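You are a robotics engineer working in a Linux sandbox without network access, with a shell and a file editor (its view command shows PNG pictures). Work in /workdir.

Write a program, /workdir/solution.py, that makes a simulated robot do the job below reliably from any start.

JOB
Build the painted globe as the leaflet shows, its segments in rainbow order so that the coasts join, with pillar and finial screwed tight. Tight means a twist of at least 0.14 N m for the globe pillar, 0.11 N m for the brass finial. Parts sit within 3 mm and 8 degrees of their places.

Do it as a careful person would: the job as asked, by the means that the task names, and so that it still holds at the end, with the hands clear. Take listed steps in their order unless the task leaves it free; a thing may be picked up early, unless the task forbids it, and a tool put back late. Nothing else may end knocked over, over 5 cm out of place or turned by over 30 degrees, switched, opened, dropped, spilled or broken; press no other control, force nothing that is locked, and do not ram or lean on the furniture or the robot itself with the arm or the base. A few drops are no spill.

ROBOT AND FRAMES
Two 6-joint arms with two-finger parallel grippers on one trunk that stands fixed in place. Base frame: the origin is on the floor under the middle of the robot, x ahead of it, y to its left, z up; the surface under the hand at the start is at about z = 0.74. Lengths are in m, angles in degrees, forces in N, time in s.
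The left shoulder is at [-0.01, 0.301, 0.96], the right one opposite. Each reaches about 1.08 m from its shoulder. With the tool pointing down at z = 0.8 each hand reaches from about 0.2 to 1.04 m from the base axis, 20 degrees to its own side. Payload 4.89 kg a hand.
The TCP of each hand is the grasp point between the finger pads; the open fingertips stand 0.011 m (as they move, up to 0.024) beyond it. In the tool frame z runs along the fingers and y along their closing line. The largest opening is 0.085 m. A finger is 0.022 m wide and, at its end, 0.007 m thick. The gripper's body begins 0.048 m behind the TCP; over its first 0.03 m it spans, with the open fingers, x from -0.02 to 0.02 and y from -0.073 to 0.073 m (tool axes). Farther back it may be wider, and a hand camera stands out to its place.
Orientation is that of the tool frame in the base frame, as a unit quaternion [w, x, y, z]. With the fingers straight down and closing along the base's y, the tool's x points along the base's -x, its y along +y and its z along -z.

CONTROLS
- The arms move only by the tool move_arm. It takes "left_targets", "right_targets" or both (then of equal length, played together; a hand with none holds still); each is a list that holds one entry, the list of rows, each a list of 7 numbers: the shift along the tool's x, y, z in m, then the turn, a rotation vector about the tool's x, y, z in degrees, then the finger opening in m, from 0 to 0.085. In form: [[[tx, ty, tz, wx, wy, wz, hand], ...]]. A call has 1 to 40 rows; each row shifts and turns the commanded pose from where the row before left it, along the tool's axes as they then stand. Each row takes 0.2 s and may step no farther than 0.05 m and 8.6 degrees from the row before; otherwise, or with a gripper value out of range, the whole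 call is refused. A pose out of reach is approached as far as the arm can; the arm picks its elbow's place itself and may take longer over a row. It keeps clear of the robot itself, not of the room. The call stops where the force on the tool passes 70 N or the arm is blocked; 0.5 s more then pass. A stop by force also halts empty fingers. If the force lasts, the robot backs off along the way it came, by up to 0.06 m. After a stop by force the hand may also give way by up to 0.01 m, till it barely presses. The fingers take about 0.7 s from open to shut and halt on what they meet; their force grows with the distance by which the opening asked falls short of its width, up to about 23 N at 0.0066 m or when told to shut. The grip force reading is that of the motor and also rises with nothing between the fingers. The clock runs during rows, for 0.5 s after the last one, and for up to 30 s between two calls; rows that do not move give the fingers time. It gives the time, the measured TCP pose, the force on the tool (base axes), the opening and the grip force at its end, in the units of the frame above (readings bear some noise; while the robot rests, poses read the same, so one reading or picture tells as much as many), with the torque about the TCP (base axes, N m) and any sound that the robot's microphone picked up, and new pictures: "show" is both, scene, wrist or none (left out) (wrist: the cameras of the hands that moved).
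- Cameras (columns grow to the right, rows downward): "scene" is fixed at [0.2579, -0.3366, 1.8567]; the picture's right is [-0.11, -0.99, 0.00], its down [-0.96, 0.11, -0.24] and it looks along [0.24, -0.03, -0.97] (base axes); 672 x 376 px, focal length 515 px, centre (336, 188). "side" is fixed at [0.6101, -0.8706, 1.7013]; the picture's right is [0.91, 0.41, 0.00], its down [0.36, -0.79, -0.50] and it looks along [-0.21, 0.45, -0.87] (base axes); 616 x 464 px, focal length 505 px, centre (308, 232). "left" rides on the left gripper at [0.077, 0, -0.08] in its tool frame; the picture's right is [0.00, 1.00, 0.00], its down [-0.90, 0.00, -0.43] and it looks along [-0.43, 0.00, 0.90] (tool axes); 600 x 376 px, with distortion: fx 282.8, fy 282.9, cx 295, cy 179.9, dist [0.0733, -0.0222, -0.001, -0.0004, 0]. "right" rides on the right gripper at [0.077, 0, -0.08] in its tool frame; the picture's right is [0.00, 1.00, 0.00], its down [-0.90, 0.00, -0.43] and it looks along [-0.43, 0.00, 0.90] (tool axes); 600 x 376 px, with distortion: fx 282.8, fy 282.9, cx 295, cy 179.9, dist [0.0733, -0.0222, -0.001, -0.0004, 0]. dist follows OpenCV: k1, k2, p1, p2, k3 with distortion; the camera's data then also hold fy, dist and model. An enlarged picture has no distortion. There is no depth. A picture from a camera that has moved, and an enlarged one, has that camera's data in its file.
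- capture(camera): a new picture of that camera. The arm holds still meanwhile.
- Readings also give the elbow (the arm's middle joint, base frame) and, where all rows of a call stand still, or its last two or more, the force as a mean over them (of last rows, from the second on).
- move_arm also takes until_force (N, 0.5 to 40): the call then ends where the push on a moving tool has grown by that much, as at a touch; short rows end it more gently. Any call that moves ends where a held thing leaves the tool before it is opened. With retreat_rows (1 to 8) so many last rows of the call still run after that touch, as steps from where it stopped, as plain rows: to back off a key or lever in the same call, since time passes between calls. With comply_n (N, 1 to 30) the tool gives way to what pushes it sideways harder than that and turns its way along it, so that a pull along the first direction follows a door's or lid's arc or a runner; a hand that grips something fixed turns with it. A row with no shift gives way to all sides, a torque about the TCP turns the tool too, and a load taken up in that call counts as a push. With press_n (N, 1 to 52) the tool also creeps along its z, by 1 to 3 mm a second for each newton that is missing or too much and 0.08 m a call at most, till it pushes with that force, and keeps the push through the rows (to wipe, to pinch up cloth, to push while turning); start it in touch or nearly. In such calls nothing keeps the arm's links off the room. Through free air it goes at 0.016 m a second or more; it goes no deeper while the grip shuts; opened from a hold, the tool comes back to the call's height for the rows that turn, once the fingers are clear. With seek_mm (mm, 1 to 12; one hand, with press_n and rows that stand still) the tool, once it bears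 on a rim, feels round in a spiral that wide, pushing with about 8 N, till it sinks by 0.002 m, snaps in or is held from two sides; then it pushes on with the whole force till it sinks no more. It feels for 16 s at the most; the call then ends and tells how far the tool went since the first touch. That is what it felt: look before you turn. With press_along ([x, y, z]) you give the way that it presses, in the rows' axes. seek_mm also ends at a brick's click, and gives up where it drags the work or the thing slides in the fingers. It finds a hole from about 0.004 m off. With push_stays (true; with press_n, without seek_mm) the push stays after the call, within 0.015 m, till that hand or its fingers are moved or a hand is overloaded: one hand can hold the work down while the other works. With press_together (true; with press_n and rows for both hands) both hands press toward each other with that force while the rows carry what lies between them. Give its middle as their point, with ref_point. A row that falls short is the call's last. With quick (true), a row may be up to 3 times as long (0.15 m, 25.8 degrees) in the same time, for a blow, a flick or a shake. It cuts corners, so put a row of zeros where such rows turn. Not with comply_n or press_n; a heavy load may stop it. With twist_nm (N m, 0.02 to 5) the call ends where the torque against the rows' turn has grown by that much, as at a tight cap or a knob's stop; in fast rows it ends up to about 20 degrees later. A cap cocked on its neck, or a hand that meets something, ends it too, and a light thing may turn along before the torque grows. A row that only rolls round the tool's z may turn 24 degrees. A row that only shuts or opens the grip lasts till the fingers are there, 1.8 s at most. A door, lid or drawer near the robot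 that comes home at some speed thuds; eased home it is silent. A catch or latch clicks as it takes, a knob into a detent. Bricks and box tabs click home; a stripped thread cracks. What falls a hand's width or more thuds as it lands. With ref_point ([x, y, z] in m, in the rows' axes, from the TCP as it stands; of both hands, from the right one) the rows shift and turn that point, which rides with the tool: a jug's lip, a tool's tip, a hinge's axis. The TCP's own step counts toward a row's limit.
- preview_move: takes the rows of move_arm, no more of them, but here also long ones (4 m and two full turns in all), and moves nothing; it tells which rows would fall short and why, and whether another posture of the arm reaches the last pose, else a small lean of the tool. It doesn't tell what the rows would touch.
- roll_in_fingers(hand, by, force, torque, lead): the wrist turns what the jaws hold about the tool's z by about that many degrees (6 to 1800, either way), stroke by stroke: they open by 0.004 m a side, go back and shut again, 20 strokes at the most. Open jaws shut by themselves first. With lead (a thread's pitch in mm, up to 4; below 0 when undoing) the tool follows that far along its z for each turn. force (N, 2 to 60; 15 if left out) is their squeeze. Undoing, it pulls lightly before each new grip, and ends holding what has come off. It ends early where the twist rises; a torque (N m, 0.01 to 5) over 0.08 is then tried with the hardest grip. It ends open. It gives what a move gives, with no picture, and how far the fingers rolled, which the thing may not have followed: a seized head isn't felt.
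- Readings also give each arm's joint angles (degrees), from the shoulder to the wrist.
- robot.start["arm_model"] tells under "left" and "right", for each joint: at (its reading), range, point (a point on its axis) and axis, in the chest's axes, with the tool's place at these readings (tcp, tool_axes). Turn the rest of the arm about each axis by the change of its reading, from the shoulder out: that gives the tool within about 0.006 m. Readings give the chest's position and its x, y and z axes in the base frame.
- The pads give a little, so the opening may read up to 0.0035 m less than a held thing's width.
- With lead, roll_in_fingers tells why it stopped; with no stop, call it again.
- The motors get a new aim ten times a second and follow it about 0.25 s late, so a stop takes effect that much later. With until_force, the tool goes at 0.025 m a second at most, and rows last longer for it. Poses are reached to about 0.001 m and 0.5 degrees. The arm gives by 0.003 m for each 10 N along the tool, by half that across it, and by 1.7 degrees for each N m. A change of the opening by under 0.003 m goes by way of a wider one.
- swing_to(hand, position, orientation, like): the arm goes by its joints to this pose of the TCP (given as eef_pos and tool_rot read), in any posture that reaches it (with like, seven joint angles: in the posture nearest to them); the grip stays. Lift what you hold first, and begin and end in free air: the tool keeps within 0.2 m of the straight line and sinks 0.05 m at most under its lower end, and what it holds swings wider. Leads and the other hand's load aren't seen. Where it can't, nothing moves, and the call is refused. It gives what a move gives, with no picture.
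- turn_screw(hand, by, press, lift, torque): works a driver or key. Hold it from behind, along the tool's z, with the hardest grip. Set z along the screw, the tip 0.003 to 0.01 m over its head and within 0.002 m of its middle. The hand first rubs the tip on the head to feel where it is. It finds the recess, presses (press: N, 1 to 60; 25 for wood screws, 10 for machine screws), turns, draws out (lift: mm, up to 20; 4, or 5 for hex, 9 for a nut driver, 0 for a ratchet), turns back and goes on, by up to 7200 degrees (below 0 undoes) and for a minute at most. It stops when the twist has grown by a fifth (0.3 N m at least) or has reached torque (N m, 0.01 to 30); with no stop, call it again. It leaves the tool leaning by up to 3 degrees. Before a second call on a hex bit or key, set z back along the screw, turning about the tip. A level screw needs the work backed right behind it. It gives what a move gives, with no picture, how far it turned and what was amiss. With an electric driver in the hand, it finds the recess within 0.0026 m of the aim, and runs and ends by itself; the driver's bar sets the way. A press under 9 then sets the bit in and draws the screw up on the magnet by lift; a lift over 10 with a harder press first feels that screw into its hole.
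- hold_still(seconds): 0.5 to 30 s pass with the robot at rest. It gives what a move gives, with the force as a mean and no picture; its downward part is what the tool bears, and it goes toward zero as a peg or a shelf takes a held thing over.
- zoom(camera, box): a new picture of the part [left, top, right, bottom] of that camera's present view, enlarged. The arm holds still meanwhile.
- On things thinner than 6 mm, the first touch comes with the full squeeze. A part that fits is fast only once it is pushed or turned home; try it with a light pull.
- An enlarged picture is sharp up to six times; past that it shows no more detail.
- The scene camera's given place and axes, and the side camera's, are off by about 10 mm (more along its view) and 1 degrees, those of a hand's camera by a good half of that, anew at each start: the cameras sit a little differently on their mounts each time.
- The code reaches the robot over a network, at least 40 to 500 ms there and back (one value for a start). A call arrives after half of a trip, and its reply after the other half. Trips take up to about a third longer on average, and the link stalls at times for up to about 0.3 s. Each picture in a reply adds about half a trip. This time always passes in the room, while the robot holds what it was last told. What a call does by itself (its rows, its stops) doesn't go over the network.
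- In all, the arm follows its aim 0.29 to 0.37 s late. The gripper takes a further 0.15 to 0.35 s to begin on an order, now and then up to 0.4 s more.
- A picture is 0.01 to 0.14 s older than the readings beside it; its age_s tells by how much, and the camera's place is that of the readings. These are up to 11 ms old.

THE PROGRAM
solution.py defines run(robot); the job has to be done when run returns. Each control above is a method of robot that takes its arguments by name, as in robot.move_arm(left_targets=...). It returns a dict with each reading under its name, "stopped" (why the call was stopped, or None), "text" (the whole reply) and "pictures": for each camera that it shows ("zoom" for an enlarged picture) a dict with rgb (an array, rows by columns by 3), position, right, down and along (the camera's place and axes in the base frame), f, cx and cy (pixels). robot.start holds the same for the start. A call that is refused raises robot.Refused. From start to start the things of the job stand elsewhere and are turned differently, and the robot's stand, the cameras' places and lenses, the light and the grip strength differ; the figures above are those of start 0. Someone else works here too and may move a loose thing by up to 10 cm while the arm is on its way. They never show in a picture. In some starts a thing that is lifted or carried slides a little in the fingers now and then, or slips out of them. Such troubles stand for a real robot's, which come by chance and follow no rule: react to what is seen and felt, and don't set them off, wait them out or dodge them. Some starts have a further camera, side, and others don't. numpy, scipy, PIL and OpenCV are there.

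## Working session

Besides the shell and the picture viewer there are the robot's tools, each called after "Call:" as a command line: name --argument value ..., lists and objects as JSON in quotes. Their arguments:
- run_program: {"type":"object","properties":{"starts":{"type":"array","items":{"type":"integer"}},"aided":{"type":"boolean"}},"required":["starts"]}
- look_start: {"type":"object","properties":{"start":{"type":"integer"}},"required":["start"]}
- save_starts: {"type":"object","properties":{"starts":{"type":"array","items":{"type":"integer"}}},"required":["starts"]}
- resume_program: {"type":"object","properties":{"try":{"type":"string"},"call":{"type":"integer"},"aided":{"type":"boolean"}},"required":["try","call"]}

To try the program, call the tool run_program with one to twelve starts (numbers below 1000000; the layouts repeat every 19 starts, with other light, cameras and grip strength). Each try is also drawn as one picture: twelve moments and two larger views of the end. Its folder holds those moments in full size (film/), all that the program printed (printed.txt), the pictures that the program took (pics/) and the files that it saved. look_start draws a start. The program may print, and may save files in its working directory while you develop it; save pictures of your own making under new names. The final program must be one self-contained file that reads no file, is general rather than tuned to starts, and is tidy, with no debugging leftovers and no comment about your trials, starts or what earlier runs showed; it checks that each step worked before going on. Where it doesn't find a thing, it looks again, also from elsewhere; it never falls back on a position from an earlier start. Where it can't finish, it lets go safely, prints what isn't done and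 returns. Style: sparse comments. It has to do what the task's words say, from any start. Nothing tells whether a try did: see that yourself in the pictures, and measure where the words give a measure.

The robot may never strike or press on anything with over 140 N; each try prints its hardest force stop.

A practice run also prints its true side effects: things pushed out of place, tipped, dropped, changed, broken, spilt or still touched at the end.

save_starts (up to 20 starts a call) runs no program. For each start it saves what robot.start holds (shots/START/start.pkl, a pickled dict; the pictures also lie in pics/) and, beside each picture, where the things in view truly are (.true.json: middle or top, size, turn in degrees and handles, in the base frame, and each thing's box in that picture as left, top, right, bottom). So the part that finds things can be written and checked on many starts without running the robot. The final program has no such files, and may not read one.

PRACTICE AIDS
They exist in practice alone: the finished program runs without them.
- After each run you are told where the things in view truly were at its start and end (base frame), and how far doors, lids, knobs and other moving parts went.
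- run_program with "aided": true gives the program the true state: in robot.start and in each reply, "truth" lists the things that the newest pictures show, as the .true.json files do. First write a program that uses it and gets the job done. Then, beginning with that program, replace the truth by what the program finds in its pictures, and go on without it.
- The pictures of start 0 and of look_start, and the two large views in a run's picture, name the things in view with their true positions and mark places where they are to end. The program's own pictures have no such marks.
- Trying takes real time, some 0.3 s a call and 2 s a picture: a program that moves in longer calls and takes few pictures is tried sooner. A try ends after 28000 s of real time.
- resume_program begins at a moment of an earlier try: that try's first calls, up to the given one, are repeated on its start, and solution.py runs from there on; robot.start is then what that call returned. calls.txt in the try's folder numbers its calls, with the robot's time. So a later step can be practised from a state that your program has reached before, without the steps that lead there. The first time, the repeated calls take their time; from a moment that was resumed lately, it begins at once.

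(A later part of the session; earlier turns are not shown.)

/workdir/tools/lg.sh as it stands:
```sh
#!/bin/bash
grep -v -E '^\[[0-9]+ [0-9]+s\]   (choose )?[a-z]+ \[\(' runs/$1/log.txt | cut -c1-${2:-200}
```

Call:
run_program --starts '[2,11,13,14,15,18]' --aided true

```text
start 2: the program ran to its end; ended at 1238 s after 733 calls; force stops 0; side effects: none; picture: runs/022_start2/film.png
truly, at the start (base frame, m): weighted globe foot middle [0.497, -0.25, 0.757], turned -90.0 degrees; south cap middle [0.406, -0.116, 0.793], turned -93.0 degrees; red globe segment middle [0.557, 0.108, 0.79], turned -17.0 degrees; orange globe segment middle [0.558, -0.526, 0.799], turned -96.0 degrees; yellow globe segment middle [0.491, -0.649, 0.79], turned 56.0 degrees; green globe segment middle [0.421, 0.113, 0.79], turned -120.0 degrees; teal globe segment middle [0.603, -0.212, 0.79], turned -1.0 degrees; blue globe segment middle [0.558, -0.122, 0.79], turned -71.0 degrees; purple globe segment middle [0.793, -0.02, 0.79], turned 101.0 degrees; pink globe segment middle [0.647, -0.581, 0.79], turned 60.0 degrees; north cap middle [0.407, -0.381, 0.761], turned -90.0 degrees; globe pillar middle [0.51, -0.394, 0.84], turned -25.0 degrees; brass finial middle [0.404, -0.27, 0.754], turned -6.0 degrees; drying board middle [0.497, -0.5, 0.749], turned -90.0 degrees; drying board middle [0.497, 0.0, 0.749], turned -90.0 degrees; black spacer middle [0.427, 0.18, 0.744], turned -180.0 degrees
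truly, at the end (base frame, m): weighted globe foot middle [0.497, -0.251, 0.757], turned -91.0 degrees; south cap middle [0.496, -0.251, 0.855], turned -93.0 degrees; red globe segment middle [0.466, -0.278, 0.874], turned -138.0 degrees; orange globe segment middle [0.494, -0.291, 0.874], turned -93.0 degrees; yellow globe segment middle [0.523, -0.281, 0.874], turned -48.0 degrees; green globe segment middle [0.536, -0.254, 0.874], turned -3.0 degrees; teal globe segment middle [0.526, -0.225, 0.874], turned 42.0 degrees; blue globe segment middle [0.499, -0.211, 0.874], turned 87.0 degrees; purple globe segment middle [0.47, -0.222, 0.874], turned 132.0 degrees; pink globe segment middle [0.457, -0.249, 0.874], turned 177.0 degrees; north cap middle [0.497, -0.251, 0.931], turned -83.0 degrees; globe pillar middle [0.497, -0.251, 0.862], turned -16.0 degrees; brass finial middle [0.497, -0.251, 0.967], turned -13.0 degrees; leaflet middle [0.772, -0.291, 0.873], turned -89.0 degrees; red hill wheel middle [0.497, 0.48, 0.748], turned -146.0 degrees; large thumb nut middle [0.397, 0.35, 0.747], turned 180.0 degrees
The globe is built.

start 11: the program ran to its end; ended at 1453 s after 732 calls; force stops 0; side effects: none; picture: runs/022_start11/film.png
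truly, at the start (base frame, m): weighted globe foot middle [0.454, -0.264, 0.757], turned -95.0 degrees; south cap middle [0.34, -0.119, 0.793], turned -87.0 degrees; red globe segment middle [0.368, 0.102, 0.79], turned 89.0 degrees; orange globe segment middle [0.625, -0.596, 0.79], turned 73.0 degrees; yellow globe segment middle [0.507, -0.405, 0.79], turned -75.0 degrees; green globe segment middle [0.542, -0.127, 0.79], turned -176.0 degrees; teal globe segment middle [0.393, -0.613, 0.79], turned -179.0 degrees; blue globe segment middle [0.561, 0.086, 0.79], turned -34.0 degrees; purple globe segment middle [0.512, -0.036, 0.799], turned -81.0 degrees; pink globe segment middle [0.414, -0.398, 0.79], turned -124.0 degrees; north cap middle [0.309, -0.271, 0.761], turned -93.0 degrees; globe pillar middle [0.442, -0.131, 0.84], turned -59.0 degrees; brass finial middle [0.564, -0.332, 0.754], turned 83.0 degrees; drying board middle [0.441, -0.003, 0.749], turned -90.0 degrees; leaflet middle [0.757, -0.27, 0.873], turned -96.0 degrees; drying board middle [0.447, -0.5, 0.749], turned -90.0 degrees
truly, at the end (base frame, m): weighted globe foot middle [0.451, -0.267, 0.757], turned -131.0 degrees; south cap middle [0.451, -0.267, 0.855], turned -118.0 degrees; red globe segment middle [0.412, -0.278, 0.874], turned -163.0 degrees; orange globe segment middle [0.431, -0.302, 0.874], turned -118.0 degrees; yellow globe segment middle [0.462, -0.305, 0.874], turned -73.0 degrees; green globe segment middle [0.485, -0.286, 0.874], turned -28.0 degrees; teal globe segment middle [0.489, -0.255, 0.874], turned 17.0 degrees; blue globe segment middle [0.469, -0.232, 0.874], turned 62.0 degrees; purple globe segment middle [0.439, -0.229, 0.874], turned 107.0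 degrees; pink globe segment middle [0.416, -0.248, 0.874], turned 152.0 degrees; north cap middle [0.451, -0.267, 0.931], turned -122.0 degrees; globe pillar middle [0.451, -0.267, 0.862], turned -90.0 degrees; brass finial middle [0.451, -0.267, 0.966], turned 30.0 degrees; drying board middle [0.447, -0.5, 0.749], turned -90.0 degrees; red hill wheel middle [0.447, 0.48, 0.748], turned -146.0 degrees; large thumb nut middle [0.347, 0.35, 0.747], turned 180.0 degrees
The globe is built.

start 13: the program ran to its end; ended at 1329 s after 744 calls; force stops 0; side effects: none; picture: runs/022_start13/film.png
truly, at the start (base frame, m): weighted globe foot middle [0.606, -0.261, 0.757], turned 67.0 degrees; south cap middle [0.43, -0.18, 0.793], turned -78.0 degrees; red globe segment middle [0.449, 0.059, 0.79], turned -162.0 degrees; orange globe segment middle [0.513, -0.669, 0.79], turned -164.0 degrees; yellow globe segment middle [0.445, -0.301, 0.79], turned -169.0 degrees; green globe segment middle [0.641, -0.121, 0.79], turned 93.0 degrees; teal globe segment middle [0.686, -0.573, 0.799], turned 24.0 degrees; blue globe segment middle [0.782, -0.03, 0.79], turned -60.0 degrees; purple globe segment middle [0.549, 0.045, 0.79], turned -125.0 degrees; pink globe segment middle [0.443, -0.576, 0.799], turned 29.0 degrees; north cap middle [0.443, -0.427, 0.761], turned -96.0 degrees; globe pillar middle [0.574, -0.466, 0.84], turned -71.0 degrees; brass finial middle [0.6, -0.409, 0.754], turned -76.0 degrees; drying board middle [0.547, -0.55, 0.749], turned -90.0 degrees; drying board middle [0.547, -0.05, 0.749], turned -90.0 degrees; black spacer middle [0.477, 0.13, 0.744], turned -180.0 degrees
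truly, at the end (base frame, m): weighted globe foot middle [0.607, -0.262, 0.757], turned 66.0 degrees; south cap middle [0.607, -0.262, 0.855], turned -81.0 degrees; red globe segment middle [0.584, -0.294, 0.874], turned -126.0 degrees; orange globe segment middle [0.613, -0.302, 0.874], turned -81.0 degrees; yellow globe segment middle [0.639, -0.286, 0.874], turned -35.0 degrees; green globe segment middle [0.646, -0.256, 0.874], turned 9.0 degrees; teal globe segment middle [0.63, -0.23, 0.874], turned 54.0 degrees; blue globe segment middle [0.6, -0.223, 0.874], turned 99.0 degrees; purple globe segment middle [0.574, -0.239, 0.874], turned 144.0 degrees; pink globe segment middle [0.568, -0.269, 0.874], turned -170.0 degrees; north cap middle [0.607, -0.262, 0.931], turned -90.0 degrees; globe pillar middle [0.607, -0.262, 0.862], turned -64.0 degrees; brass finial middle [0.607, -0.262, 0.967], turned -78.0 degrees; drying board middle [0.547, -0.05, 0.749], turned -90.0 degrees; red hill wheel middle [0.547, 0.43, 0.748], turned -146.0 degrees
Looking again: yellow has been moved
The globe is built.

start 14: the program ran to its end; ended at 1857 s after 916 calls; force stops 0; side effects: none; picture: runs/022_start14/film.png
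truly, at the start (base frame, m): weighted globe foot middle [0.547, -0.3, 0.757], turned -90.0 degrees; south cap middle [0.439, -0.168, 0.793], turned -87.0 degrees; red globe segment middle [0.457, -0.04, 0.799], turned 149.0 degrees; orange globe segment middle [0.559, -0.468, 0.79], turned 2.0 degrees; yellow globe segment middle [0.41, -0.293, 0.79], turned 131.0 degrees; green globe segment middle [0.644, -0.179, 0.79], turned -44.0 degrees; teal globe segment middle [0.425, -0.615, 0.799], turned 25.0 degrees; blue globe segment middle [0.468, 0.058, 0.79], turned 59.0 degrees; purple globe segment middle [0.789, -0.006, 0.79], turned -132.0 degrees; pink globe segment middle [0.668, -0.296, 0.79], turned -112.0 degrees; north cap middle [0.441, -0.46, 0.761], turned -99.0 degrees; globe pillar middle [0.567, -0.183, 0.84], turned -88.0 degrees; brass finial middle [0.609, -0.404, 0.754], turned 96.0 degrees; drying board middle [0.575, -0.592, 0.749], turned -93.0 degrees; drying board middle [0.547, -0.05, 0.749], turned -90.0 degrees; black spacer middle [0.477, 0.13, 0.744], turned -180.0 degrees
truly, at the end (base frame, m): weighted globe foot middle [0.54, -0.299, 0.757], turned -131.0 degrees; south cap middle [0.54, -0.3, 0.855], turned -89.0 degrees; red globe segment middle [0.512, -0.328, 0.874], turned -134.0 degrees; orange globe segment middle [0.54, -0.339, 0.874], turned -89.0 degrees; yellow globe segment middle [0.568, -0.328, 0.874], turned -45.0 degrees; green globe segment middle [0.579, -0.3, 0.874], turned 0.0 degrees; teal globe segment middle [0.568, -0.272, 0.874], turned 46.0 degrees; blue globe segment middle [0.539, -0.26, 0.874], turned 90.0 degrees; purple globe segment middle [0.511, -0.271, 0.874], turned 135.0 degrees; pink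 globe segment middle [0.5, -0.3, 0.874], turned -180.0 degrees; north cap middle [0.44, -0.46, 0.761], turned -95.0 degrees; globe pillar middle [0.54, -0.299, 0.862], turned -121.0 degrees; brass finial middle [0.609, -0.404, 0.754], turned 96.0 degrees; drying board middle [0.575, -0.592, 0.749], turned -93.0 degrees; red hill wheel middle [0.547, 0.43, 0.748], turned -146.0 degrees
Looking again: there is no way to south
Looking again: orange slipped out of the fingers
Looking again: orange was not found
Looking again: blue slipped out of the fingers
Looking again: north slipped out of the fingers
Not done: north, finial

start 15: the program ran to its end; ended at 1706 s after 856 calls; force stops 0; side effects: none; picture: runs/022_start15/film.png
truly, at the start (base frame, m): weighted globe foot middle [0.516, -0.314, 0.757], turned -95.0 degrees; south cap middle [0.371, -0.31, 0.793], turned 77.0 degrees; red globe segment middle [0.599, -0.013, 0.79], turned -159.0 degrees; orange globe segment middle [0.629, -0.335, 0.79], turned 3.0 degrees; yellow globe segment middle [0.6, -0.624, 0.799], turned -97.0 degrees; green globe segment middle [0.472, -0.185, 0.79], turned 79.0 degrees; teal globe segment middle [0.524, -0.725, 0.79], turned 115.0 degrees; blue globe segment middle [0.496, 0.011, 0.79], turned -119.0 degrees; purple globe segment middle [0.415, 0.002, 0.79], turned -88.0 degrees; pink globe segment middle [0.394, -0.712, 0.79], turned 154.0 degrees; north cap middle [0.41, -0.469, 0.761], turned -109.0 degrees; globe pillar middle [0.539, -0.438, 0.84], turned 155.0 degrees; brass finial middle [0.641, -0.695, 0.754], turned 154.0 degrees; drying board middle [0.497, -0.6, 0.749], turned -90.0 degrees; green tree wheel middle [0.512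, 0.1, 0.748], turned -163.0 degrees; drying board middle [0.497, -0.1, 0.749], turned -90.0 degrees
truly, at the end (base frame, m): weighted globe foot middle [0.52, -0.317, 0.757], turned -117.0 degrees; south cap middle [0.52, -0.317, 0.855], turned 73.0 degrees; red globe segment middle [0.485, -0.336, 0.874], turned -152.0 degrees; orange globe segment middle [0.508, -0.355, 0.874], turned -106.0 degrees; yellow globe segment middle [0.539, -0.353, 0.874], turned -62.0 degrees; green globe segment middle [0.558, -0.329, 0.874], turned -17.0 degrees; teal globe segment middle [0.556, -0.298, 0.874], turned 28.0 degrees; blue globe segment middle [0.532, -0.279, 0.874], turned 73.0 degrees; purple globe segment middle [0.501, -0.282, 0.874], turned 118.0 degrees; pink globe segment middle [0.481, -0.305, 0.874], turned 163.0 degrees; north cap middle [0.52, -0.317, 0.931], turned -110.0 degrees; globe pillar middle [0.52, -0.317, 0.862], turned 133.0 degrees; brass finial middle [0.52, -0.317, 0.966], turned 160.0 degrees; leaflet middle [0.814, -0.372, 0.873], turned -100.0 degrees; drying board middle [0.497, -0.6, 0.749], turned -90.0 degrees; red hill wheel middle [0.497, 0.38, 0.748], turned -146.0 degrees
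Looking again: green has been moved
The globe is built.

start 18: the program ran to its end; ended at 1524 s after 809 calls; force stops 0; side effects: none; picture: runs/022_start18/film.png
truly, at the start (base frame, m): weighted globe foot middle [0.556, -0.196, 0.757], turned -113.0 degrees; south cap middle [0.357, -0.141, 0.793], turned 91.0 degrees; red globe segment middle [0.398, -0.021, 0.799], turned 114.0 degrees; orange globe segment middle [0.629, -0.343, 0.79], turned -6.0 degrees; yellow globe segment middle [0.381, -0.473, 0.799], turned -84.0 degrees; green globe segment middle [0.522, 0.111, 0.79], turned -97.0 degrees; teal globe segment middle [0.537, -0.411, 0.79], turned 83.0 degrees; blue globe segment middle [0.585, -0.021, 0.799], turned 161.0 degrees; purple globe segment middle [0.628, 0.105, 0.79], turned 62.0 degrees; pink globe segment middle [0.662, -0.605, 0.79], turned 70.0 degrees; north cap middle [0.417, -0.355, 0.761], turned -93.0 degrees; globe pillar middle [0.433, -0.244, 0.84], turned -83.0 degrees; brass finial middle [0.744, -0.541, 0.754], turned 7.0 degrees; drying board middle [0.497, 0.0, 0.749], turned -90.0 degrees; drying board middle [0.497, -0.5, 0.749], turned -90.0 degrees; black spacer middle [0.427, 0.18, 0.744], turned -180.0 degrees
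truly, at the end (base frame, m): weighted globe foot middle [0.556, -0.198, 0.757], turned -116.0 degrees; south cap middle [0.556, -0.197, 0.855], turned 88.0 degrees; red globe segment middle [0.528, -0.225, 0.874], turned -137.0 degrees; orange globe segment middle [0.555, -0.237, 0.874], turned -91.0 degrees; yellow globe segment middle [0.583, -0.226, 0.874], turned -46.0 degrees; green globe segment middle [0.596, -0.199, 0.874], turned -2.0 degrees; teal globe segment middle [0.585, -0.17, 0.874], turned 43.0 degrees; blue globe segment middle [0.558, -0.158, 0.874], turned 88.0 degrees; purple globe segment middle [0.529, -0.168, 0.874], turned 133.0 degrees; pink globe segment middle [0.517, -0.197, 0.874], turned 178.0 degrees; north cap middle [0.556, -0.197, 0.931], turned -93.0 degrees; globe pillar middle [0.556, -0.198, 0.862], turned -80.0 degrees; brass finial middle [0.556, -0.198, 0.966], turned 5.0 degrees; drying board middle [0.497, 0.0, 0.749], turned -90.0 degrees; red hill wheel middle [0.497, 0.48, 0.748], turned -146.0 degrees; large thumb nut middle [0.397, 0.35, 0.747], turned 180.0 degrees
Looking again: green has been moved
The globe is built.
```

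```bash
cd /workdir; cat /tmp/top.txt; cat runs/022_start2/printed.txt | head; tools/lg.sh 022_start2 170 | awk '/locate north/{f=1} f'; grep -h -A8 collar runs/022_start*/log.txt | grep -E 'collar|twist' | cut -c1-120
```

```text
top - 17:07:19 up  3:46,  0 users,  load average: 4.02, 1.20, 0.46
Tasks: 105 total, 6 running, 99 sleep, 0 d-sleep, 0 stopped, 0 zombie
%Cpu(s): 97.7 us,  2.3 sy,  0.0 ni,  0.0 id,  0.0 wa,  0.0 hi,  0.0 si,  0.0 st 
MiB Mem :   3984.8 total,   2056.7 free,   1802.7 used,    351.4 buff/cache     
MiB Swap:      0.0 total,      0.0 free,      0.0 used.   2182.1 avail Mem 

  PID USER      PR  NI    VIRT    RES    SHR S  %CPU  %MEM     TIME+ COMMAND
 4324 agent     20   0  716196 301268  61856 R  39.2   7.4   0:30.11 python3.13
 4347 agent     20   0  717768 303464  62020 R  39.2   7.4   0:23.86 python3.13
 4357 agent     20   0  686208 272008  62128 R  39.2   6.7   0:09.61 python3.13
 4365 agent     20   0  670036 256048  62052 R  39.2   6.3   0:08.78 python3.13
 4336 agent     20   0  719484 305476  62052 R  34.3   7.5   0:29.54 python3.13
    1 root      10 -10   72960  19048  10008 S   0.0   0.5   0:45.73 process_a+
    2 root      20   0       0      0      0 S   0.0   0.0   0:00.00 kthreadd
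    3 root      20   0       0      0      0 S   0.0   0.0   0:00.00 pool_work+
The globe is built.

[565 952s] locate north 3 0.91 [ 405.27 -380.88  739.73] 0.1
      vs truth [-1.7  0.2  0.2] yaw 0.0 tilt 0.1 0 [0.74, 0.783]
[568 957s] hover north [0.58 0.2  0.21] 0.97 lean 0 contact 0.01 0.038
[570 961s] grip 0.0222 [-0.1 -0.9  0.1] [ 0.73 -0.79  0.87]
[574 970s] in hand north [0.32 0.24 0.03] [-0.16 -0.13 -0.19] 0.95 (0, 0)
      vs truth [-0.6  0.2  0.2] yaw -0.0 tilt 0.2 0 [0.979, 1.022]
[575 970s] line up [-0.66  0.25  0.  ] 0.1 0.91
[585 987s] sink 0.1 [-0.05  0.61 -1.1 ] [-0.13  0.37  1.31] [0.54 0.33]
[596 1004s] globe [ 0.1  -0.29  0.  ] -0.2 0.76 [ 495.15 -251.2   739.76] -138.1
[596 1004s] inspect north [-0.47  0.29  0.22] [-0.08 -0.01 -0.  ] 0.89
      vs truth [-1.3 -0.1 -0.5] yaw 0.0 tilt 0.1 0 [0.909, 0.952]
[605 1022s] locate finial 3 0.6 [ 402.7  -269.69  739.97] 0.2
      vs truth [-1.4  0.3 -0. ] yaw -0.0 tilt 0.2 0 [0.74, 0.768]
[606 1022s] PREVIEW 29 right hand would fall short: row 13, 14, 15 (row 13: the arm would meet the robot's body; short by 0.056 m and 0.0 degrees; another posture of the 
[607 1022s] PREVIEW 29 right hand would fall short: row 13, 14, 15 (row 13: the arm would meet the robot's body; short by 0.056 m and 0.0 degrees; another posture of the 
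[608 1022s] PREVIEW 29 right hand would fall short: row 13, 14, 15 (row 13: the arm would meet the robot's body; short by 0.056 m and 0.0 degrees; another posture of the 
[609 1022s] PREVIEW 30 right hand would fall short: row 13, 14, 15, 19, 20, 21, 22, 23 (row 13: the arm would meet the robot's body; short by 0.056 m and 0.0 degrees; ano
[610 1022s] shift finial tool tilt 30 30 [ 0.47 -0.61  0.74] 0 [ 18.95 -17.76 -24.58  52.41] [-39.57 -29.59  -5.2    9.06]
[613 1029s] hover finial [-0.65  0.59 -0.18] 0.86 lean -30 contact 0.0075 0.038
[615 1033s] grip 0.0239 [-0.6 -0.5  0.6] [0.78 0.01 1.6 ]
[619 1041s] in hand finial [-4.05  0.24  4.37] [ 0.07 -1.34  0.73] 0.81 (0, 0)
      vs truth [ 3.1 -4.3 -2.3] yaw -0.0 tilt 1.3 0 [0.77, 0.798]
[622 1048s] put down [-0.6  0.4 -0.6] -1.937024723930203
[633 1065s] locate finial 3 0.72 [ 459.92 -606.06  740.42] 0.5
      vs truth [-1.1  0.1  0.4] yaw -0.0 tilt 0.5 0 [0.74, 0.768]
[637 1076s] hover finial [ 0.2   0.74 -0.03] 0.97 lean 0 contact 0.009 0.038
[639 1080s] grip 0.0235 [-0.4  0.3 -0.9] [-0.74  0.26 -1.17]
[645 1090s] in hand finial [-1.95  0.28  2.34] [-0.04 -2.15 -0.54] 0.87 (0, 0)
      vs truth [ 0.5 -1.1 -2. ] yaw -0.0 tilt 2.0 0 [0.981, 1.009]
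[646 1090s] line up [0.28 0.52 0.  ] 0.7 0.78
[653 1101s] sink 4.9 [-0.13  0.06 -0.5 ] [3.73 0.1  2.02] [ 0.98 -0.04]
[655 1103s] thread finial 6.4 0.8 0.89 [-0.68  0.3 ] [ 0.2  -0.06]
      vs truth [-1.1  0.4 -0.9] yaw 0.0 tilt 0.0 0 [0.959, 0.987]
[659 1114s]   stroke [ 0.    0.03 -0.01] [ 0.1  0.5 -0.7] 0.0238 5.6
[661 1116s] thread finial 5.9 0.71 0.92 [-0.07  0.72] [-0.2   0.16]
      vs truth [-1.5 -0.1 -0.4] yaw 0.0 tilt 0.0 0 [0.958, 0.986]
[665 1128s]   stroke [0.   0.01 0.03] [0.1 1.7 0.3] 0.0237 4.8
[667 1129s] thread finial 5.2 0.69 0.89 [-0.74  0.18] [-0.15  0.16]
      vs truth [-1.4  0.  -0. ] yaw -0.0 tilt 0.0 0 [0.957, 0.985]
[671 1140s]   stroke [0.01 0.02 0.03] [-0.9  0.4  0.4] 0.0234 3.4
[673 1141s] thread finial 4.1 0.72 0.91 [-0.44  0.34] [-0.16  0.16]
      vs truth [-1.4 -0.1 -0.1] yaw 0.0 tilt 0.0 0 [0.956, 0.984]
[677 1152s]   stroke [-0.03 -0.02  0.04] [ 0.9  0.8 -0.1] 0.024 3.4
[679 1153s] thread finial 3.4 0.67 0.89 [-0.01  0.45] [-0.18  0.18]
      vs truth [-1.6 -0.1  0.1] yaw -0.0 tilt 0.0 0 [0.955, 0.983]
[683 1164s]   stroke [ 0.05 -0.02  0.01] [ 0.8  0.  -0.6] 0.0233 3.8
[685 1166s] thread finial 2.4 0.71 0.88 [-0.51  0.49] [-0.19  0.15]
      vs truth [-1.4 -0.3  0.1] yaw -0.0 tilt 0.0 0 [0.954, 0.982]
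[689 1177s]   stroke [ 0.    0.04 -0.03] [0.7 0.8 0.3] 0.0238 5.5
[691 1180s] thread finial 1.3 0.77 0.91 [-0.26  0.38] [-0.16  0.12]
      vs truth [-1.4 -0.2  0.1] yaw 0.0 tilt 0.0 0 [0.953, 0.981]
[695 1190s] STOP stopped in row 16 (right hand): the torque grew by the amount asked; the commanded pose is now the m [-0.2 -0.9 -0.3] [ 0.5  -0.25  0.98]
[696 1191s]   stroke [ 0.05 -0.04  0.03] [1.  0.5 0.1] 0.0232 4.9
[698 1192s] thread finial 0.7 0.72 0.91 [-0.22  0.02] [ 0.14 -0.13]
      vs truth [-1.1 -0.  -0.5] yaw -0.0 tilt 0.0 0 [0.953, 0.981]
[701 1196s] thread finial 0.9 0.74 0.88 [0.09 0.17] [-0.09  0.31]
      vs truth [-1.5 -0.3 -0.4] yaw -0.0 tilt 0.0 0 [0.953, 0.981]
[705 1202s]   twist [0.1] 0.0235 [-0.5  0.5 -0.9]
[707 1204s]   twist [0.15 0.07] 0.0235 [-0.47 -0.11  2.42]
[709 1207s]   twist [0.15 0.1 ] 0.0235 [-0.61  0.02  2.47]
[713 1210s]   twist [0.16 0.14 0.09 0.05] 0.0235 [-0.94 -0.41 -0.2 ]
[717 1214s]   twist [0.14 0.15 0.11 0.04] 0.0235 [ 0.08 -0.25  0.12]
[721 1218s]   twist [0.19 0.19 0.13 0.09] 0.0235 [-0.23  0.1  -0.2 ]
[732 1236s] globe [-0.17  0.61  0.  ] -0.0 0.73 [ 495.42 -251.02  739.76] -138.2
[732 1236s] inspect finial [-0.23 -0.03  0.56] [ 0.13  0.23 -0.  ] 0.92
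      vs truth [-1.5  0.1 -0.7] yaw 0.0 tilt 0.3 0 [0.953, 0.981]
The globe is built.
[137 290s] collar 120 16
[141 298s]   twist [0.13] 0.0354 [-3.1 -1.5  7.3]
[143 300s]   twist [0.2  0.12] 0.0354 [-1.39 -1.53  7.98]
[147 306s]   twist [0.2  0.18 0.2  0.18] 0.0354 [-3.7   0.08  8.04]
[139 280s] collar 120 32
[143 286s]   twist [-0.02] 0.0352 [0.3 0.  7.5]
[144 287s]   twist [0.02] 0.0352 [-0.9  0.4  5.5]
[145 289s]   twist [0.07] 0.0352 [-1.3 -2.5  7.1]
[146 290s]   twist [0.12] 0.0352 [-1.5 -2.1  6.6]
[150 295s]   twist [0.19 0.16 0.16 0.17] 0.0352 [-4.72 -1.72  7.2 ]
[154 299s]   twist [0.22 0.19 0.19 0.23] 0.0352 [-3.15  0.17  7.93]
[139 309s] collar 120 16
[143 317s]   twist [0.01] 0.0346 [-1.4 -0.1  2.4]
[144 318s]   twist [0.04] 0.0346 [-2.7 -1.4  5.4]
[145 320s]   twist [0.08] 0.0346 [-1.2 -1.7  7.3]
[146 322s]   twist [0.14] 0.0346 [-1.8 -0.7  6.3]
[173 381s] collar 120 16
[177 389s]   twist [0.16] 0.0356 [1.6 1.2 5.6]
[179 392s]   twist [0.18 0.14] 0.0356 [ 0.15 -3.11  7.  ]
[183 397s]   twist [0.25 0.19 0.17 0.17] 0.0356 [ 3.5  -1.69  6.29]
[133 290s] collar 120 32
[137 297s]   twist [0.05] 0.0347 [-3.8  0.8  7.6]
[138 299s]   twist [0.04] 0.0347 [0.8 0.3 7.8]
[139 300s]   twist [0.08] 0.0347 [-0.9  0.7  7.5]
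[140 302s]   twist [0.08] 0.0347 [-3.5 -0.8  9.4]
[141 304s]   twist [0.07] 0.0347 [-3.6  1.9  9. ]
[142 305s]   twist [0.13] 0.0347 [-4.8  2.1 13.1]
[144 308s]   twist [0.17 0.12] 0.0347 [-4.35  0.35 12.88]
[148 314s]   twist [0.22 0.2  0.17 0.13] 0.0347 [-3.52 -0.45  8.79]
[175 368s] collar 120 32
[182 379s]   twist [0.17 0.17 0.15 0.14] 0.0349 [0.55 0.59 3.24]
[186 385s]   twist [0.22 0.22 0.16 0.12] 0.0349 [3.4  0.88 3.55]
[190 390s]   twist [0.2  0.19 0.16 0.12] 0.0349 [-0.1  -0.15  0.3 ]
[194 396s]   twist [0.41 0.39 0.32 0.34] 0.0345 [-0.12  1.66  4.26]
[137 284s] collar 120 16
[141 291s]   twist [0.12] 0.0352 [ 0.5 -0.8  1.3]
[145 296s]   twist [0.2  0.15 0.19 0.17] 0.0352 [-0.2  -0.48  0.13]
[146 298s]   twist [0.15] 0.0352 [-0.9  2.3 -0.5]
[150 303s]   twist [0.2  0.22 0.26 0.21] 0.0352 [-0.2  -0.67  0.07]
[137 248s] collar 120 32
[141 254s]   twist [0.1] 0.0349 [-0.3  0.2  8. ]
[142 255s]   twist [0.13] 0.0349 [-0.6  0.   3.7]
[146 259s]   twist [0.21 0.15 0.15 0.13] 0.0349 [-0.41  0.05  7.39]
[150 263s]   twist [0.17 0.22 0.18 0.19] 0.0349 [-0.45 -0.46  3.59]
```

View /workdir/runs/022_start2/film.png

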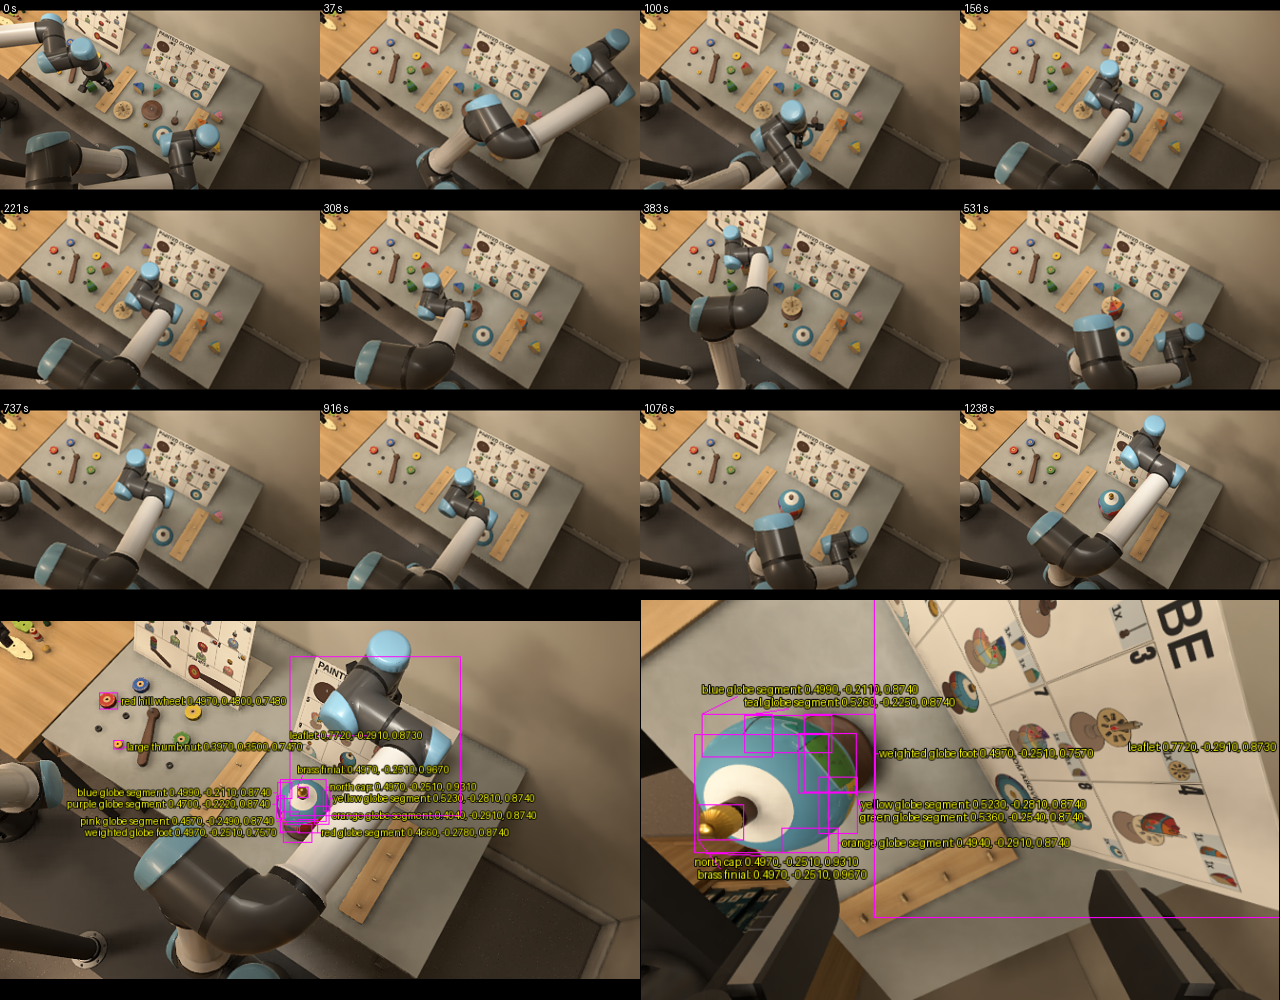

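```bash
cd /workdir && for s in 11 13 15 18; do echo == $s; tools/lg.sh 022_start$s 130 | awk '/locate finial/{f=1} f' | grep -E 'twist|sink|STOP|in hand|shift|SOUND|inspect'; done; grep -h SOUND runs/022*/log.txt | cut -c1-150
```

```text
== 11
[617 1248s] in hand finial [-1.45  0.3   1.56] [ 0.09 -1.66 -0.83] 0.99 (0, 0)
[623 1258s] sink 7.3 [ 0.73 -0.01 -0.6 ] [0.13 2.68 0.85] [-0.3   0.71]
[665 1355s] STOP stopped in row 15 (right hand): the torque grew by the amount asked; the commanded pose is now the m [ 1.9 -0.2  
[675 1371s]   twist [0.05] 0.0236 [ 3.1 -1.1  0.7]
[676 1372s]   twist [0.05] 0.0236 [-0.1 -1.7  0.3]
[677 1374s]   twist [0.01] 0.0236 [ 2.3 -2.2  0. ]
[678 1375s]   twist [0.08] 0.0236 [2.7 0.8 0.2]
[679 1376s]   twist [0.05] 0.0236 [1.8 1.9 0.5]
[680 1378s]   twist [0.08] 0.0236 [ 2.7  2.  -0.1]
[681 1379s]   twist [0.12] 0.0236 [ 2.9 -0.9  0.6]
[683 1382s]   twist [0.16 0.06] 0.0236 [ 1.41 -3.52 -0.13]
[684 1383s]   twist [0.08] 0.0236 [-3.2 -2.6  0.4]
[685 1384s]   twist [0.1] 0.0236 [-3.6 -0.8  0.4]
[689 1390s]   twist [0.17 0.12 0.15 0.1 ] 0.0236 [-2.15  1.59  0.54]
[691 1392s]   twist [0.15 0.07] 0.0236 [-2.74  1.97  0.44]
[695 1397s]   twist [0.21 0.14 0.07 0.11] 0.0236 [-1.82  1.51 -0.02]
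[696 1399s]   twist [0.13] 0.0236 [0.  3.9 1.3]
[699 1402s]   twist [0.18 0.09 0.1 ] 0.0236 [ 1.44  2.84 -0.11]
[703 1408s]   twist [0.19 0.1  0.13 0.13] 0.0236 [ 1.03  0.05 -0.34]
[707 1413s]   twist [0.21 0.16 0.1  0.11] 0.0236 [-0.1  -0.28 -3.48]
[708 1414s]   twist [0.11] 0.0236 [-0.9 -1.5 -3.8]
[709 1416s]   twist [0.1] 0.0236 [-2.9  0.1 -0.9]
[710 1417s]   twist [0.05] 0.0236 [-0.2  2.1 -0.8]
[711 1419s]   twist [0.08] 0.0236 [ 3.   0.8 -1.4]
[712 1420s]   twist [0.07] 0.0236 [ 1.2 -2.8 -4.3]
[716 1425s]   twist [0.23 0.1  0.11 0.06] 0.0236 [-2.24  1.04 -0.31]
[720 1430s]   twist [0.25 0.14 0.15 0.12] 0.0236 [-0.51 -0.05 -3.55]
[731 1450s] inspect finial [-0.27  0.3   0.54] [ 0.65  0.   -0.  ] 0.94
== 13
[640 1160s] in hand finial [-1.28 -0.16  1.76] [-0.01 -1.6  -0.35] 1.0 (0, 0)
[649 1173s] sink 4.5 [ 0.23 -0.63 -0.6 ] [ 2.33 -0.8   1.08] [1.43 0.52]
[691 1262s] STOP stopped in row 14 (right hand): the torque grew by the amount asked; the commanded pose is now the m [ 0.5 -0.1  
[703 1278s]   twist [0.15 0.12 0.09] 0.0237 [-0.12 -0.03 -0.07]
[704 1279s]   twist [0.07] 0.0237 [-1.1  0.   0.4]
[706 1281s]   twist [0.15 0.09] 0.0237 [-0.13 -0.13  0.22]
[707 1282s]   twist [0.13] 0.0237 [0.2 0.7 0.1]
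[709 1285s]   twist [0.14 0.06] 0.0237 [ 0.22 -0.05  0.21]
[711 1287s]   twist [0.14 0.1 ] 0.0237 [0.02 0.11 0.2 ]
[713 1289s]   twist [0.14 0.11] 0.0237 [ 0.28 -0.11  0.05]
[716 1292s]   twist [0.17 0.13 0.07] 0.0237 [-0.29 -0.3   0.  ]
[718 1295s]   twist [0.16 0.1 ] 0.0237 [-0.1  -0.21 -0.05]
[720 1297s]   twist [0.16 0.1 ] 0.0232 [ 0.84  2.48 -0.12]
[724 1301s]   twist [0.21 0.13 0.1  0.08] 0.0232 [-0.22  0.53 -0.18]
[728 1305s]   twist [0.19 0.15 0.13 0.12] 0.0232 [ 0.21  0.07 -0.05]
[732 1310s]   twist [0.19 0.2  0.17 0.18] 0.0232 [-0.02 -0.04 -0.07]
[743 1326s] inspect finial [-0.37 -0.05 -0.05] [ 0.21  0.72 -0.  ] 0.89
== 15
[750 1503s] in hand finial [-1.69  0.15  1.46] [ 0.16 -2.11 -0.3 ] 0.96 (0, 0)
[761 1522s] sink 8.3 [-0.03 -0.3  -1.  ] [-0.43 -0.13  1.05] [-0.51  0.62]
[764 1525s] in hand finial [-0.14  0.03  0.15] [ 0.13 -0.02 -0.14] 0.96 (0, 0)
[775 1543s] sink 4.3 [ 0.68 -0.18 -1.5 ] [ 3.39 -1.16  1.41] [ 0.86 -0.92]
[817 1642s] STOP stopped in row 15 (right hand): the torque grew by the amount asked; the commanded pose is now the m [-0.1 -0.2  
[827 1659s]   twist [0.03] 0.0237 [0.3 0.5 3.3]
[828 1660s]   twist [0.04] 0.0237 [ 0.6 -0.7  2.3]
[829 1661s]   twist [0.1] 0.0237 [ 1.  -0.5 -0.6]
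[830 1663s]   twist [0.11] 0.0237 [ 0.  -0.5 -0.6]
[831 1664s]   twist [0.1] 0.0237 [ 1.  -1.   0.3]
[832 1666s]   twist [0.12] 0.0237 [-1.   1.4  2.3]
[836 1671s]   twist [0.19 0.13 0.13 0.1 ] 0.0237 [-0.76  2.79  2.44]
[840 1676s]   twist [0.21 0.15 0.12 0.11] 0.0237 [1.97 1.08 3.09]
[844 1682s]   twist [0.18 0.14 0.18 0.14] 0.0237 [0.1  0.02 2.83]
[855 1702s] inspect finial [ 0.45 -0.06 -0.05] [0.34 0.18 0.  ] 0.93
== 18
[645 1252s] in hand finial [-1.64  0.21  1.59] [-0.22 -1.67 -0.29] 0.86 (0, 0)
[656 1269s] sink 8.7 [ 0.78  0.26 -0.3 ] [-0.32  0.1   1.1 ] [0.13 0.82]
[659 1272s] in hand finial [-0.14  0.05  0.19] [-0.14  0.01 -0.25] 0.89 (0, 0)
[669 1287s] sink 8.6 [-0.95 -0.67 -1.3 ] [-0.34 -0.14  1.09] [-0.34  0.65]
[672 1290s] in hand finial [ 0.05 -0.02 -0.08] [-0.17  0.06 -0.14] 0.86 (0, 0)
[679 1302s] sink 8.7 [ 0.01 -0.1  -0.8 ] [-0.04  0.03  0.92] [1.61 0.5 ]
[682 1306s] in hand finial [ 0.12  0.   -0.14] [-0.07 -0.23 -0.04] 0.85 (0, 0)
[693 1323s] sink 8.5 [-0.21  0.08 -0.7 ] [-0.08 -0.06  1.13] [-0.48  0.09]
[696 1326s] in hand finial [-0.07  0.02  0.07] [ 0.03 -0.27 -0.  ] 0.89 (0, 0)
[703 1337s] sink 8.9 [-1.02  0.22 -0.3 ] [-0.13 -0.09  1.22] [0.08 1.6 ]
[706 1340s] in hand finial [-0.   -0.01  0.06] [-0.1   0.17 -0.06] 0.94 (0, 0)
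[713 1351s] sink 4.8 [ 0.66 -0.75 -0.3 ] [ 0.22 -0.78  1.16] [ 0.58 -2.02]
[755 1447s] STOP stopped in row 16 (right hand): the torque grew by the amount asked; the commanded pose is now the m [-0.9 -0.7 -
[765 1462s]   twist [0.11] 0.0241 [-0.2  0.3  0.1]
[766 1463s]   twist [0.1] 0.0241 [ 0.2 -1.  -0.1]
[769 1467s]   twist [0.15 0.15 0.09] 0.0241 [-1.16  2.21  0.02]
[770 1468s]   twist [0.13] 0.0241 [-0.3  0.8  0.4]
[772 1470s]   twist [0.15 0.11] 0.0241 [-0.4   0.29 -0.08]
[773 1472s]   twist [0.09] 0.0241 [-2.7 -0.5 -0.1]
[774 1473s]   twist [0.05] 0.0235 [-1.9  1.8  0. ]
[775 1474s]   twist [0.1] 0.0235 [-0.7  0.4  0.4]
[776 1476s]   twist [0.12] 0.0235 [-0.5  0.7 -0.1]
[777 1477s]   twist [0.07] 0.0235 [-0.7  0.4 -0.8]
[778 1479s]   twist [0.09] 0.0235 [ 0.   0.7 -0.1]
[779 1480s]   twist [0.07] 0.0235 [0.  0.1 0.5]
[780 1481s]   twist [0.11] 0.0235 [-0.2 -1.  -0.5]
[781 1483s]   twist [0.1] 0.0234 [-0.1  0.3  0.5]
[784 1486s]   twist [0.18 0.12 0.08] 0.0234 [-0.11  0.18 -0.05]
[788 1491s]   twist [0.17 0.13 0.11 0.06] 0.0234 [-1.    2.74 -0.15]
[792 1496s]   twist [0.2  0.14 0.14 0.11] 0.0234 [-0.94  2.86 -0.18]
[793 1497s]   twist [0.13] 0.0234 [-0.7  0.6  0. ]
[797 1502s]   twist [0.2  0.18 0.16 0.11] 0.0234 [-0.36  0.64  0.12]
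[808 1520s] inspect finial [0.15 0.13 0.64] [ 0.22  0.04 -0.  ] 0.92
```

```bash
cd /workdir && grep -n -B9 -A3 "Looking again" runs/022_start14/log.txt | cut -c1-230 | grep -v -E 'vs truth|leaflet' | head -90
```

```text
67-[201 434s] no route [ 0.43 -0.08  1.05]
68-[201 434s] no route [ 0.5  -0.06  1.05]
69-[201 434s] no route [ 0.3  -0.04  1.05]
70-[201 434s] no route [ 0.37 -0.11  1.05]
71-[201 434s] no route [ 0.47 -0.15  1.05]
72-[201 434s] no route [ 0.41 -0.18  1.05]
73-[201 434s] locate south 2 0.8 [ 437.24 -166.91  739.1 ] 0.1
75-[201 434s] no route [ 0.44 -0.17  0.89]
76:Looking again: there is no way to south
79-[238 499s] survey 18 2241 [  2.03   2.99 -11.62] [-0.06  0.18  0.01]
--
111-[325 687s] sink -0.8 [ 0.09  0.49 -0.3 ] [ 0.27 -0.12  1.28] [-0.28 -0.08]
112-[338 711s] globe [-0.38  0.07  0.  ] -1.1 0.82 [ 538.53 -298.54  739.39] -133.3
113-[338 711s] inspect red [ 0.08 -0.54 -0.47] [-0.41  0.52  1.39] 0.87
115-[347 727s] locate orange 3 0.83 [ 548.08 -467.13  739.13] 0.2
117-[350 733s] hover orange [ 0.53 -0.52 -0.09] 0.94 lean 0 contact 0.011 0.0248
118-[352 738s] grip 0.0108 [ 0.2 -0.1 -1.1] [ 0.01  0.42 -0.53]
119-[355 744s] STOP stopped in row 9 (right hand): the held thing left the tool; the commanded pose is now the measured  [0.3 0.2 0.2] [ 0.55 -0.47  0.97]
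120:Looking again: orange slipped out of the fingers
123-[393 809s] survey 18 2236 [  2.04   3.22 -13.05] [-0.15  0.19 -0.01]
--
127-[393 809s]   green [([0.636, -0.172, 0.739], 0, 0.73)]
128-[393 809s]   teal [([0.414, -0.618, 0.748], 1, 0.79)]
129-[393 809s]   blue [([0.461, 0.05, 0.739], 0, 0.79)]
130-[393 809s]   purple [([0.795, 0.003, 0.739], 1, 0.78)]
131-[393 809s]   pink [([0.672, -0.285, 0.739], 1, 0.76)]
132-[393 809s]   finial [([0.609, -0.402, 0.741], 2, 0.1), ([0.604, -0.407, 0.751], 86, 0.08)]
133-[402 832s]   choose orange [([0.59, -0.366, 0.779], 89, 0.09), ([0.546, -0.406, 0.768], 96, 0.22), ([0.549, -0.417, 0.796], 104, 0.16)]
134-[411 848s]   choose finial [([0.61, -0.401, 0.738], 2, 0.09), ([0.607, -0.404, 0.747], 65, 0.06), ([0.623, -0.4, 0.749], 91, 0.06)]
135-[420 863s] globe [ 0.31 -0.06  0.  ] 0.0 0.81 [ 538.81 -298.84  739.39] -132.9
136:Looking again: orange was not found
139-[457 932s] survey 18 1513 [  2.04   2.55 -11.25] [-0.09  0.2  -0.02]
--
205-[662 1340s] sink -0.7 [ 1.34  0.06 -0.7 ] [0.5  0.09 0.86] [ 0.42 -0.01]
206-[675 1363s] globe [-0.03 -0.04  0.  ] -0.4 0.78 [ 538.87 -299.19  739.39] -135.1
207-[675 1363s] inspect teal [ 0.39  0.44 -0.11] [0.55 0.17 0.24] 0.88
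209-[684 1380s] locate blue 3 0.81 [461.32  50.15 739.47] 0.2
211-[688 1393s] hover blue [ 0.64 -0.57 -0.26] 0.95 lean 0 contact 0.011 0.0248
212-[690 1398s] grip 0.0108 [-0.4 -0.3  0.5] [-0.52  1.75  0.61]
213-[693 1403s] STOP stopped in row 9 (right hand): the held thing left the tool; the commanded pose is now the measured  [0.  1.5 0.3] [0.47 0.05 0.97]
214:Looking again: blue slipped out of the fingers
217-[731 1470s] survey 18 2138 [  2.35   2.26 -10.5 ] [-0.08  0.15  0.  ]
--
261-[879 1778s] line up [-0.11  0.27  0.  ] 0.0 0.81
262-[885 1793s] sink -0.3 [-0.  -0.3 -1. ] [-0.03 -0.1   1.38] [-0.09  0.09]
263-[898 1816s] globe [0.01 0.09 0.  ] 0.0 0.77 [ 538.66 -298.76  739.39] -134.7
264-[898 1816s] inspect pink [ 0.49 -0.07  0.23] [-0.27  0.14  0.17] 0.94
266-[907 1833s] locate north 3 0.91 [ 439.26 -460.13  739.15] 0.1
268-[910 1843s] hover north [0.42 0.19 0.05] 0.95 lean 0 contact 0.01 0.038
269-[912 1848s] grip 0.0225 [-0.3 -0.2  0.5] [-1.27 -0.47  0.25]
270:Looking again: north slipped out of the fingers
271-[914 1851s] STOP stopped in row 1 (right hand): the held thing left the tool; the commanded pose is now the measured  [-0.3  0.  -0.1] [ 0.44 -0.46  0.81]
272-Not done: north, finial
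```

```bash
cd /workdir && tools/lg.sh 022_start18 150 | awk '/locate north/{f=1} f' | grep -v stroke | head -36; tools/lg.sh 022_start14 200 | sed -n 44,56p; grep -c "no route" runs/022*/log.txt; grep -h PREVIEW runs/022*/log.txt | sed 's/.*(row//' | cut -c1-60 | sed 's/[0-9.]\+//g' | sort | uniq -c
```

```text
[598 1154s] locate north 3 0.92 [ 417.17 -354.19  739.56] 0.1
      vs truth [0.2 0.8 0.1] yaw -0.0 tilt 0.1 0 [0.74, 0.783]
[601 1163s] hover north [0.13 0.34 0.01] 0.98 lean 0 contact 0.01 0.038
[603 1168s] grip 0.024 [-1.5  0.1  4.8] [-0.58 -0.09  0.49]
[607 1177s] in hand north [-0.02  0.22  0.09] [ 0.03  0.03 -0.19] 0.98 (0, 0)
      vs truth [-0.2  0.8 -0.3] yaw 0.0 tilt 0.0 0 [0.98, 1.023]
[608 1177s] line up [-0.63  0.45  0.  ] 0.6 0.86
[614 1192s] sink 0.1 [-0.54  0.45 -0.8 ] [-0.19 -0.03  1.  ] [0.03 0.16]
[625 1210s] globe [ 0.21 -0.16  0.  ] -0.1 0.74 [ 555.79 -196.61  739.69] -135.7
[625 1210s] inspect north [ 0.12 -0.23 -0.11] [0.14 0.02 0.  ] 0.91
      vs truth [ 0.5  0.5 -0.9] yaw 0.0 tilt 0.1 0 [0.909, 0.952]
[634 1227s] locate finial 3 0.8 [ 744.59 -541.1   739.51] 0.7
      vs truth [ 0.6  0.1 -0.5] yaw 0.0 tilt 0.7 0 [0.74, 0.768]
[637 1236s] hover finial [-0.24  0.46 -0.  ] 0.98 lean 0 contact 0.009 0.038
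[639 1241s] grip 0.0243 [-0.5 -0.3  0.1] [ 1.07 -0.01 -0.26]
[645 1252s] in hand finial [-1.64  0.21  1.59] [-0.22 -1.67 -0.29] 0.86 (0, 0)
      vs truth [-0.  -1.  -1.4] yaw -0.0 tilt 1.7 1 [0.981, 1.01]
[646 1252s] line up [0.12 0.12 0.  ] -0.7 0.72
[656 1269s] sink 8.7 [ 0.78  0.26 -0.3 ] [-0.32  0.1   1.1 ] [0.13 0.82]
[659 1272s] in hand finial [-0.14  0.05  0.19] [-0.14  0.01 -0.25] 0.89 (0, 0)
      vs truth [ 0.1 -0.6 -2.3] yaw -0.0 tilt 0.3 2 [0.982, 1.011]
[660 1272s] line up [-0.05  0.22  0.  ] -0.4 0.73
[669 1287s] sink 8.6 [-0.95 -0.67 -1.3 ] [-0.34 -0.14  1.09] [-0.34  0.65]
[672 1290s] in hand finial [ 0.05 -0.02 -0.08] [-0.17  0.06 -0.14] 0.86 (0, 0)
      vs truth [-0.1 -0.9 -2.1] yaw 0.0 tilt 0.5 2 [0.982, 1.011]
[673 1290s] line up [-0.05 -0.14  0.  ] -0.1 0.75
[679 1302s] sink 8.7 [ 0.01 -0.1  -0.8 ] [-0.04  0.03  0.92] [1.61 0.5 ]
[682 1306s] in hand finial [ 0.12  0.   -0.14] [-0.07 -0.23 -0.04] 0.85 (0, 0)
      vs truth [ 0.2 -1.3 -2.2] yaw 0.0 tilt 0.4 1 [0.983, 1.012]
[683 1306s] line up [-0.14  0.04  0.  ] -0.1 0.76
[693 1323s] sink 8.5 [-0.21  0.08 -0.7 ] [-0.08 -0.06  1.13] [-0.48  0.09]
[696 1326s] in hand finial [-0.07  0.02  0.07] [ 0.03 -0.27 -0.  ] 0.89 (0, 0)
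      vs truth [ 0.7 -0.8 -2.2] yaw -0.0 tilt 0.6 1 [0.985, 1.013]
[697 1326s] line up [ 0.07 -0.09  0.  ] -0.1 0.76
[703 1337s] sink 8.9 [-1.02  0.22 -0.3 ] [-0.13 -0.09  1.22] [0.08 1.6 ]
[706 1340s] in hand finial [-0.   -0.01  0.06] [-0.1   0.17 -0.06] 0.94 (0, 0)
[171 371s] globe [ 0.09 -0.19  0.  ] 0.0 0.87 [ 539.65 -298.36  739.39] 0.0
[173 381s] collar 120 16
[177 389s]   twist [0.16] 0.0356 [1.6 1.2 5.6]
[179 392s]   twist [0.18 0.14] 0.0356 [ 0.15 -3.11  7.  ]
[183 397s]   twist [0.25 0.19 0.17 0.17] 0.0356 [ 3.5  -1.69  6.29]
[195 422s] globe [-0.88  0.39  0.  ] 0.0 0.79 [ 538.77 -297.97  739.39] 0.0
[195 422s] inspect pillar [0.08 0.06 0.17] [0.03 0.11 0.  ] 0.96
      vs truth [-1.   1.  -0.4] yaw 0.0 tilt 0.1 0 [0.762, 0.963]
[201 434s] no route [0.4  0.02 1.05]
[201 434s] no route [0.5  0.02 1.05]
[201 434s] no route [ 0.43 -0.08  1.05]
[201 434s] no route [ 0.5  -0.06  1.05]
[201 434s] no route [ 0.3  -0.04  1.05]
runs/022_start11/log.txt:1
runs/022_start13/log.txt:0
runs/022_start14/log.txt:10
runs/022_start15/log.txt:0
runs/022_start18/log.txt:1
runs/022_start2/log.txt:4
      4  : the arm would meet the other arm; short by  m and 
      4  : the arm would meet the robot's body; short by  m a
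```

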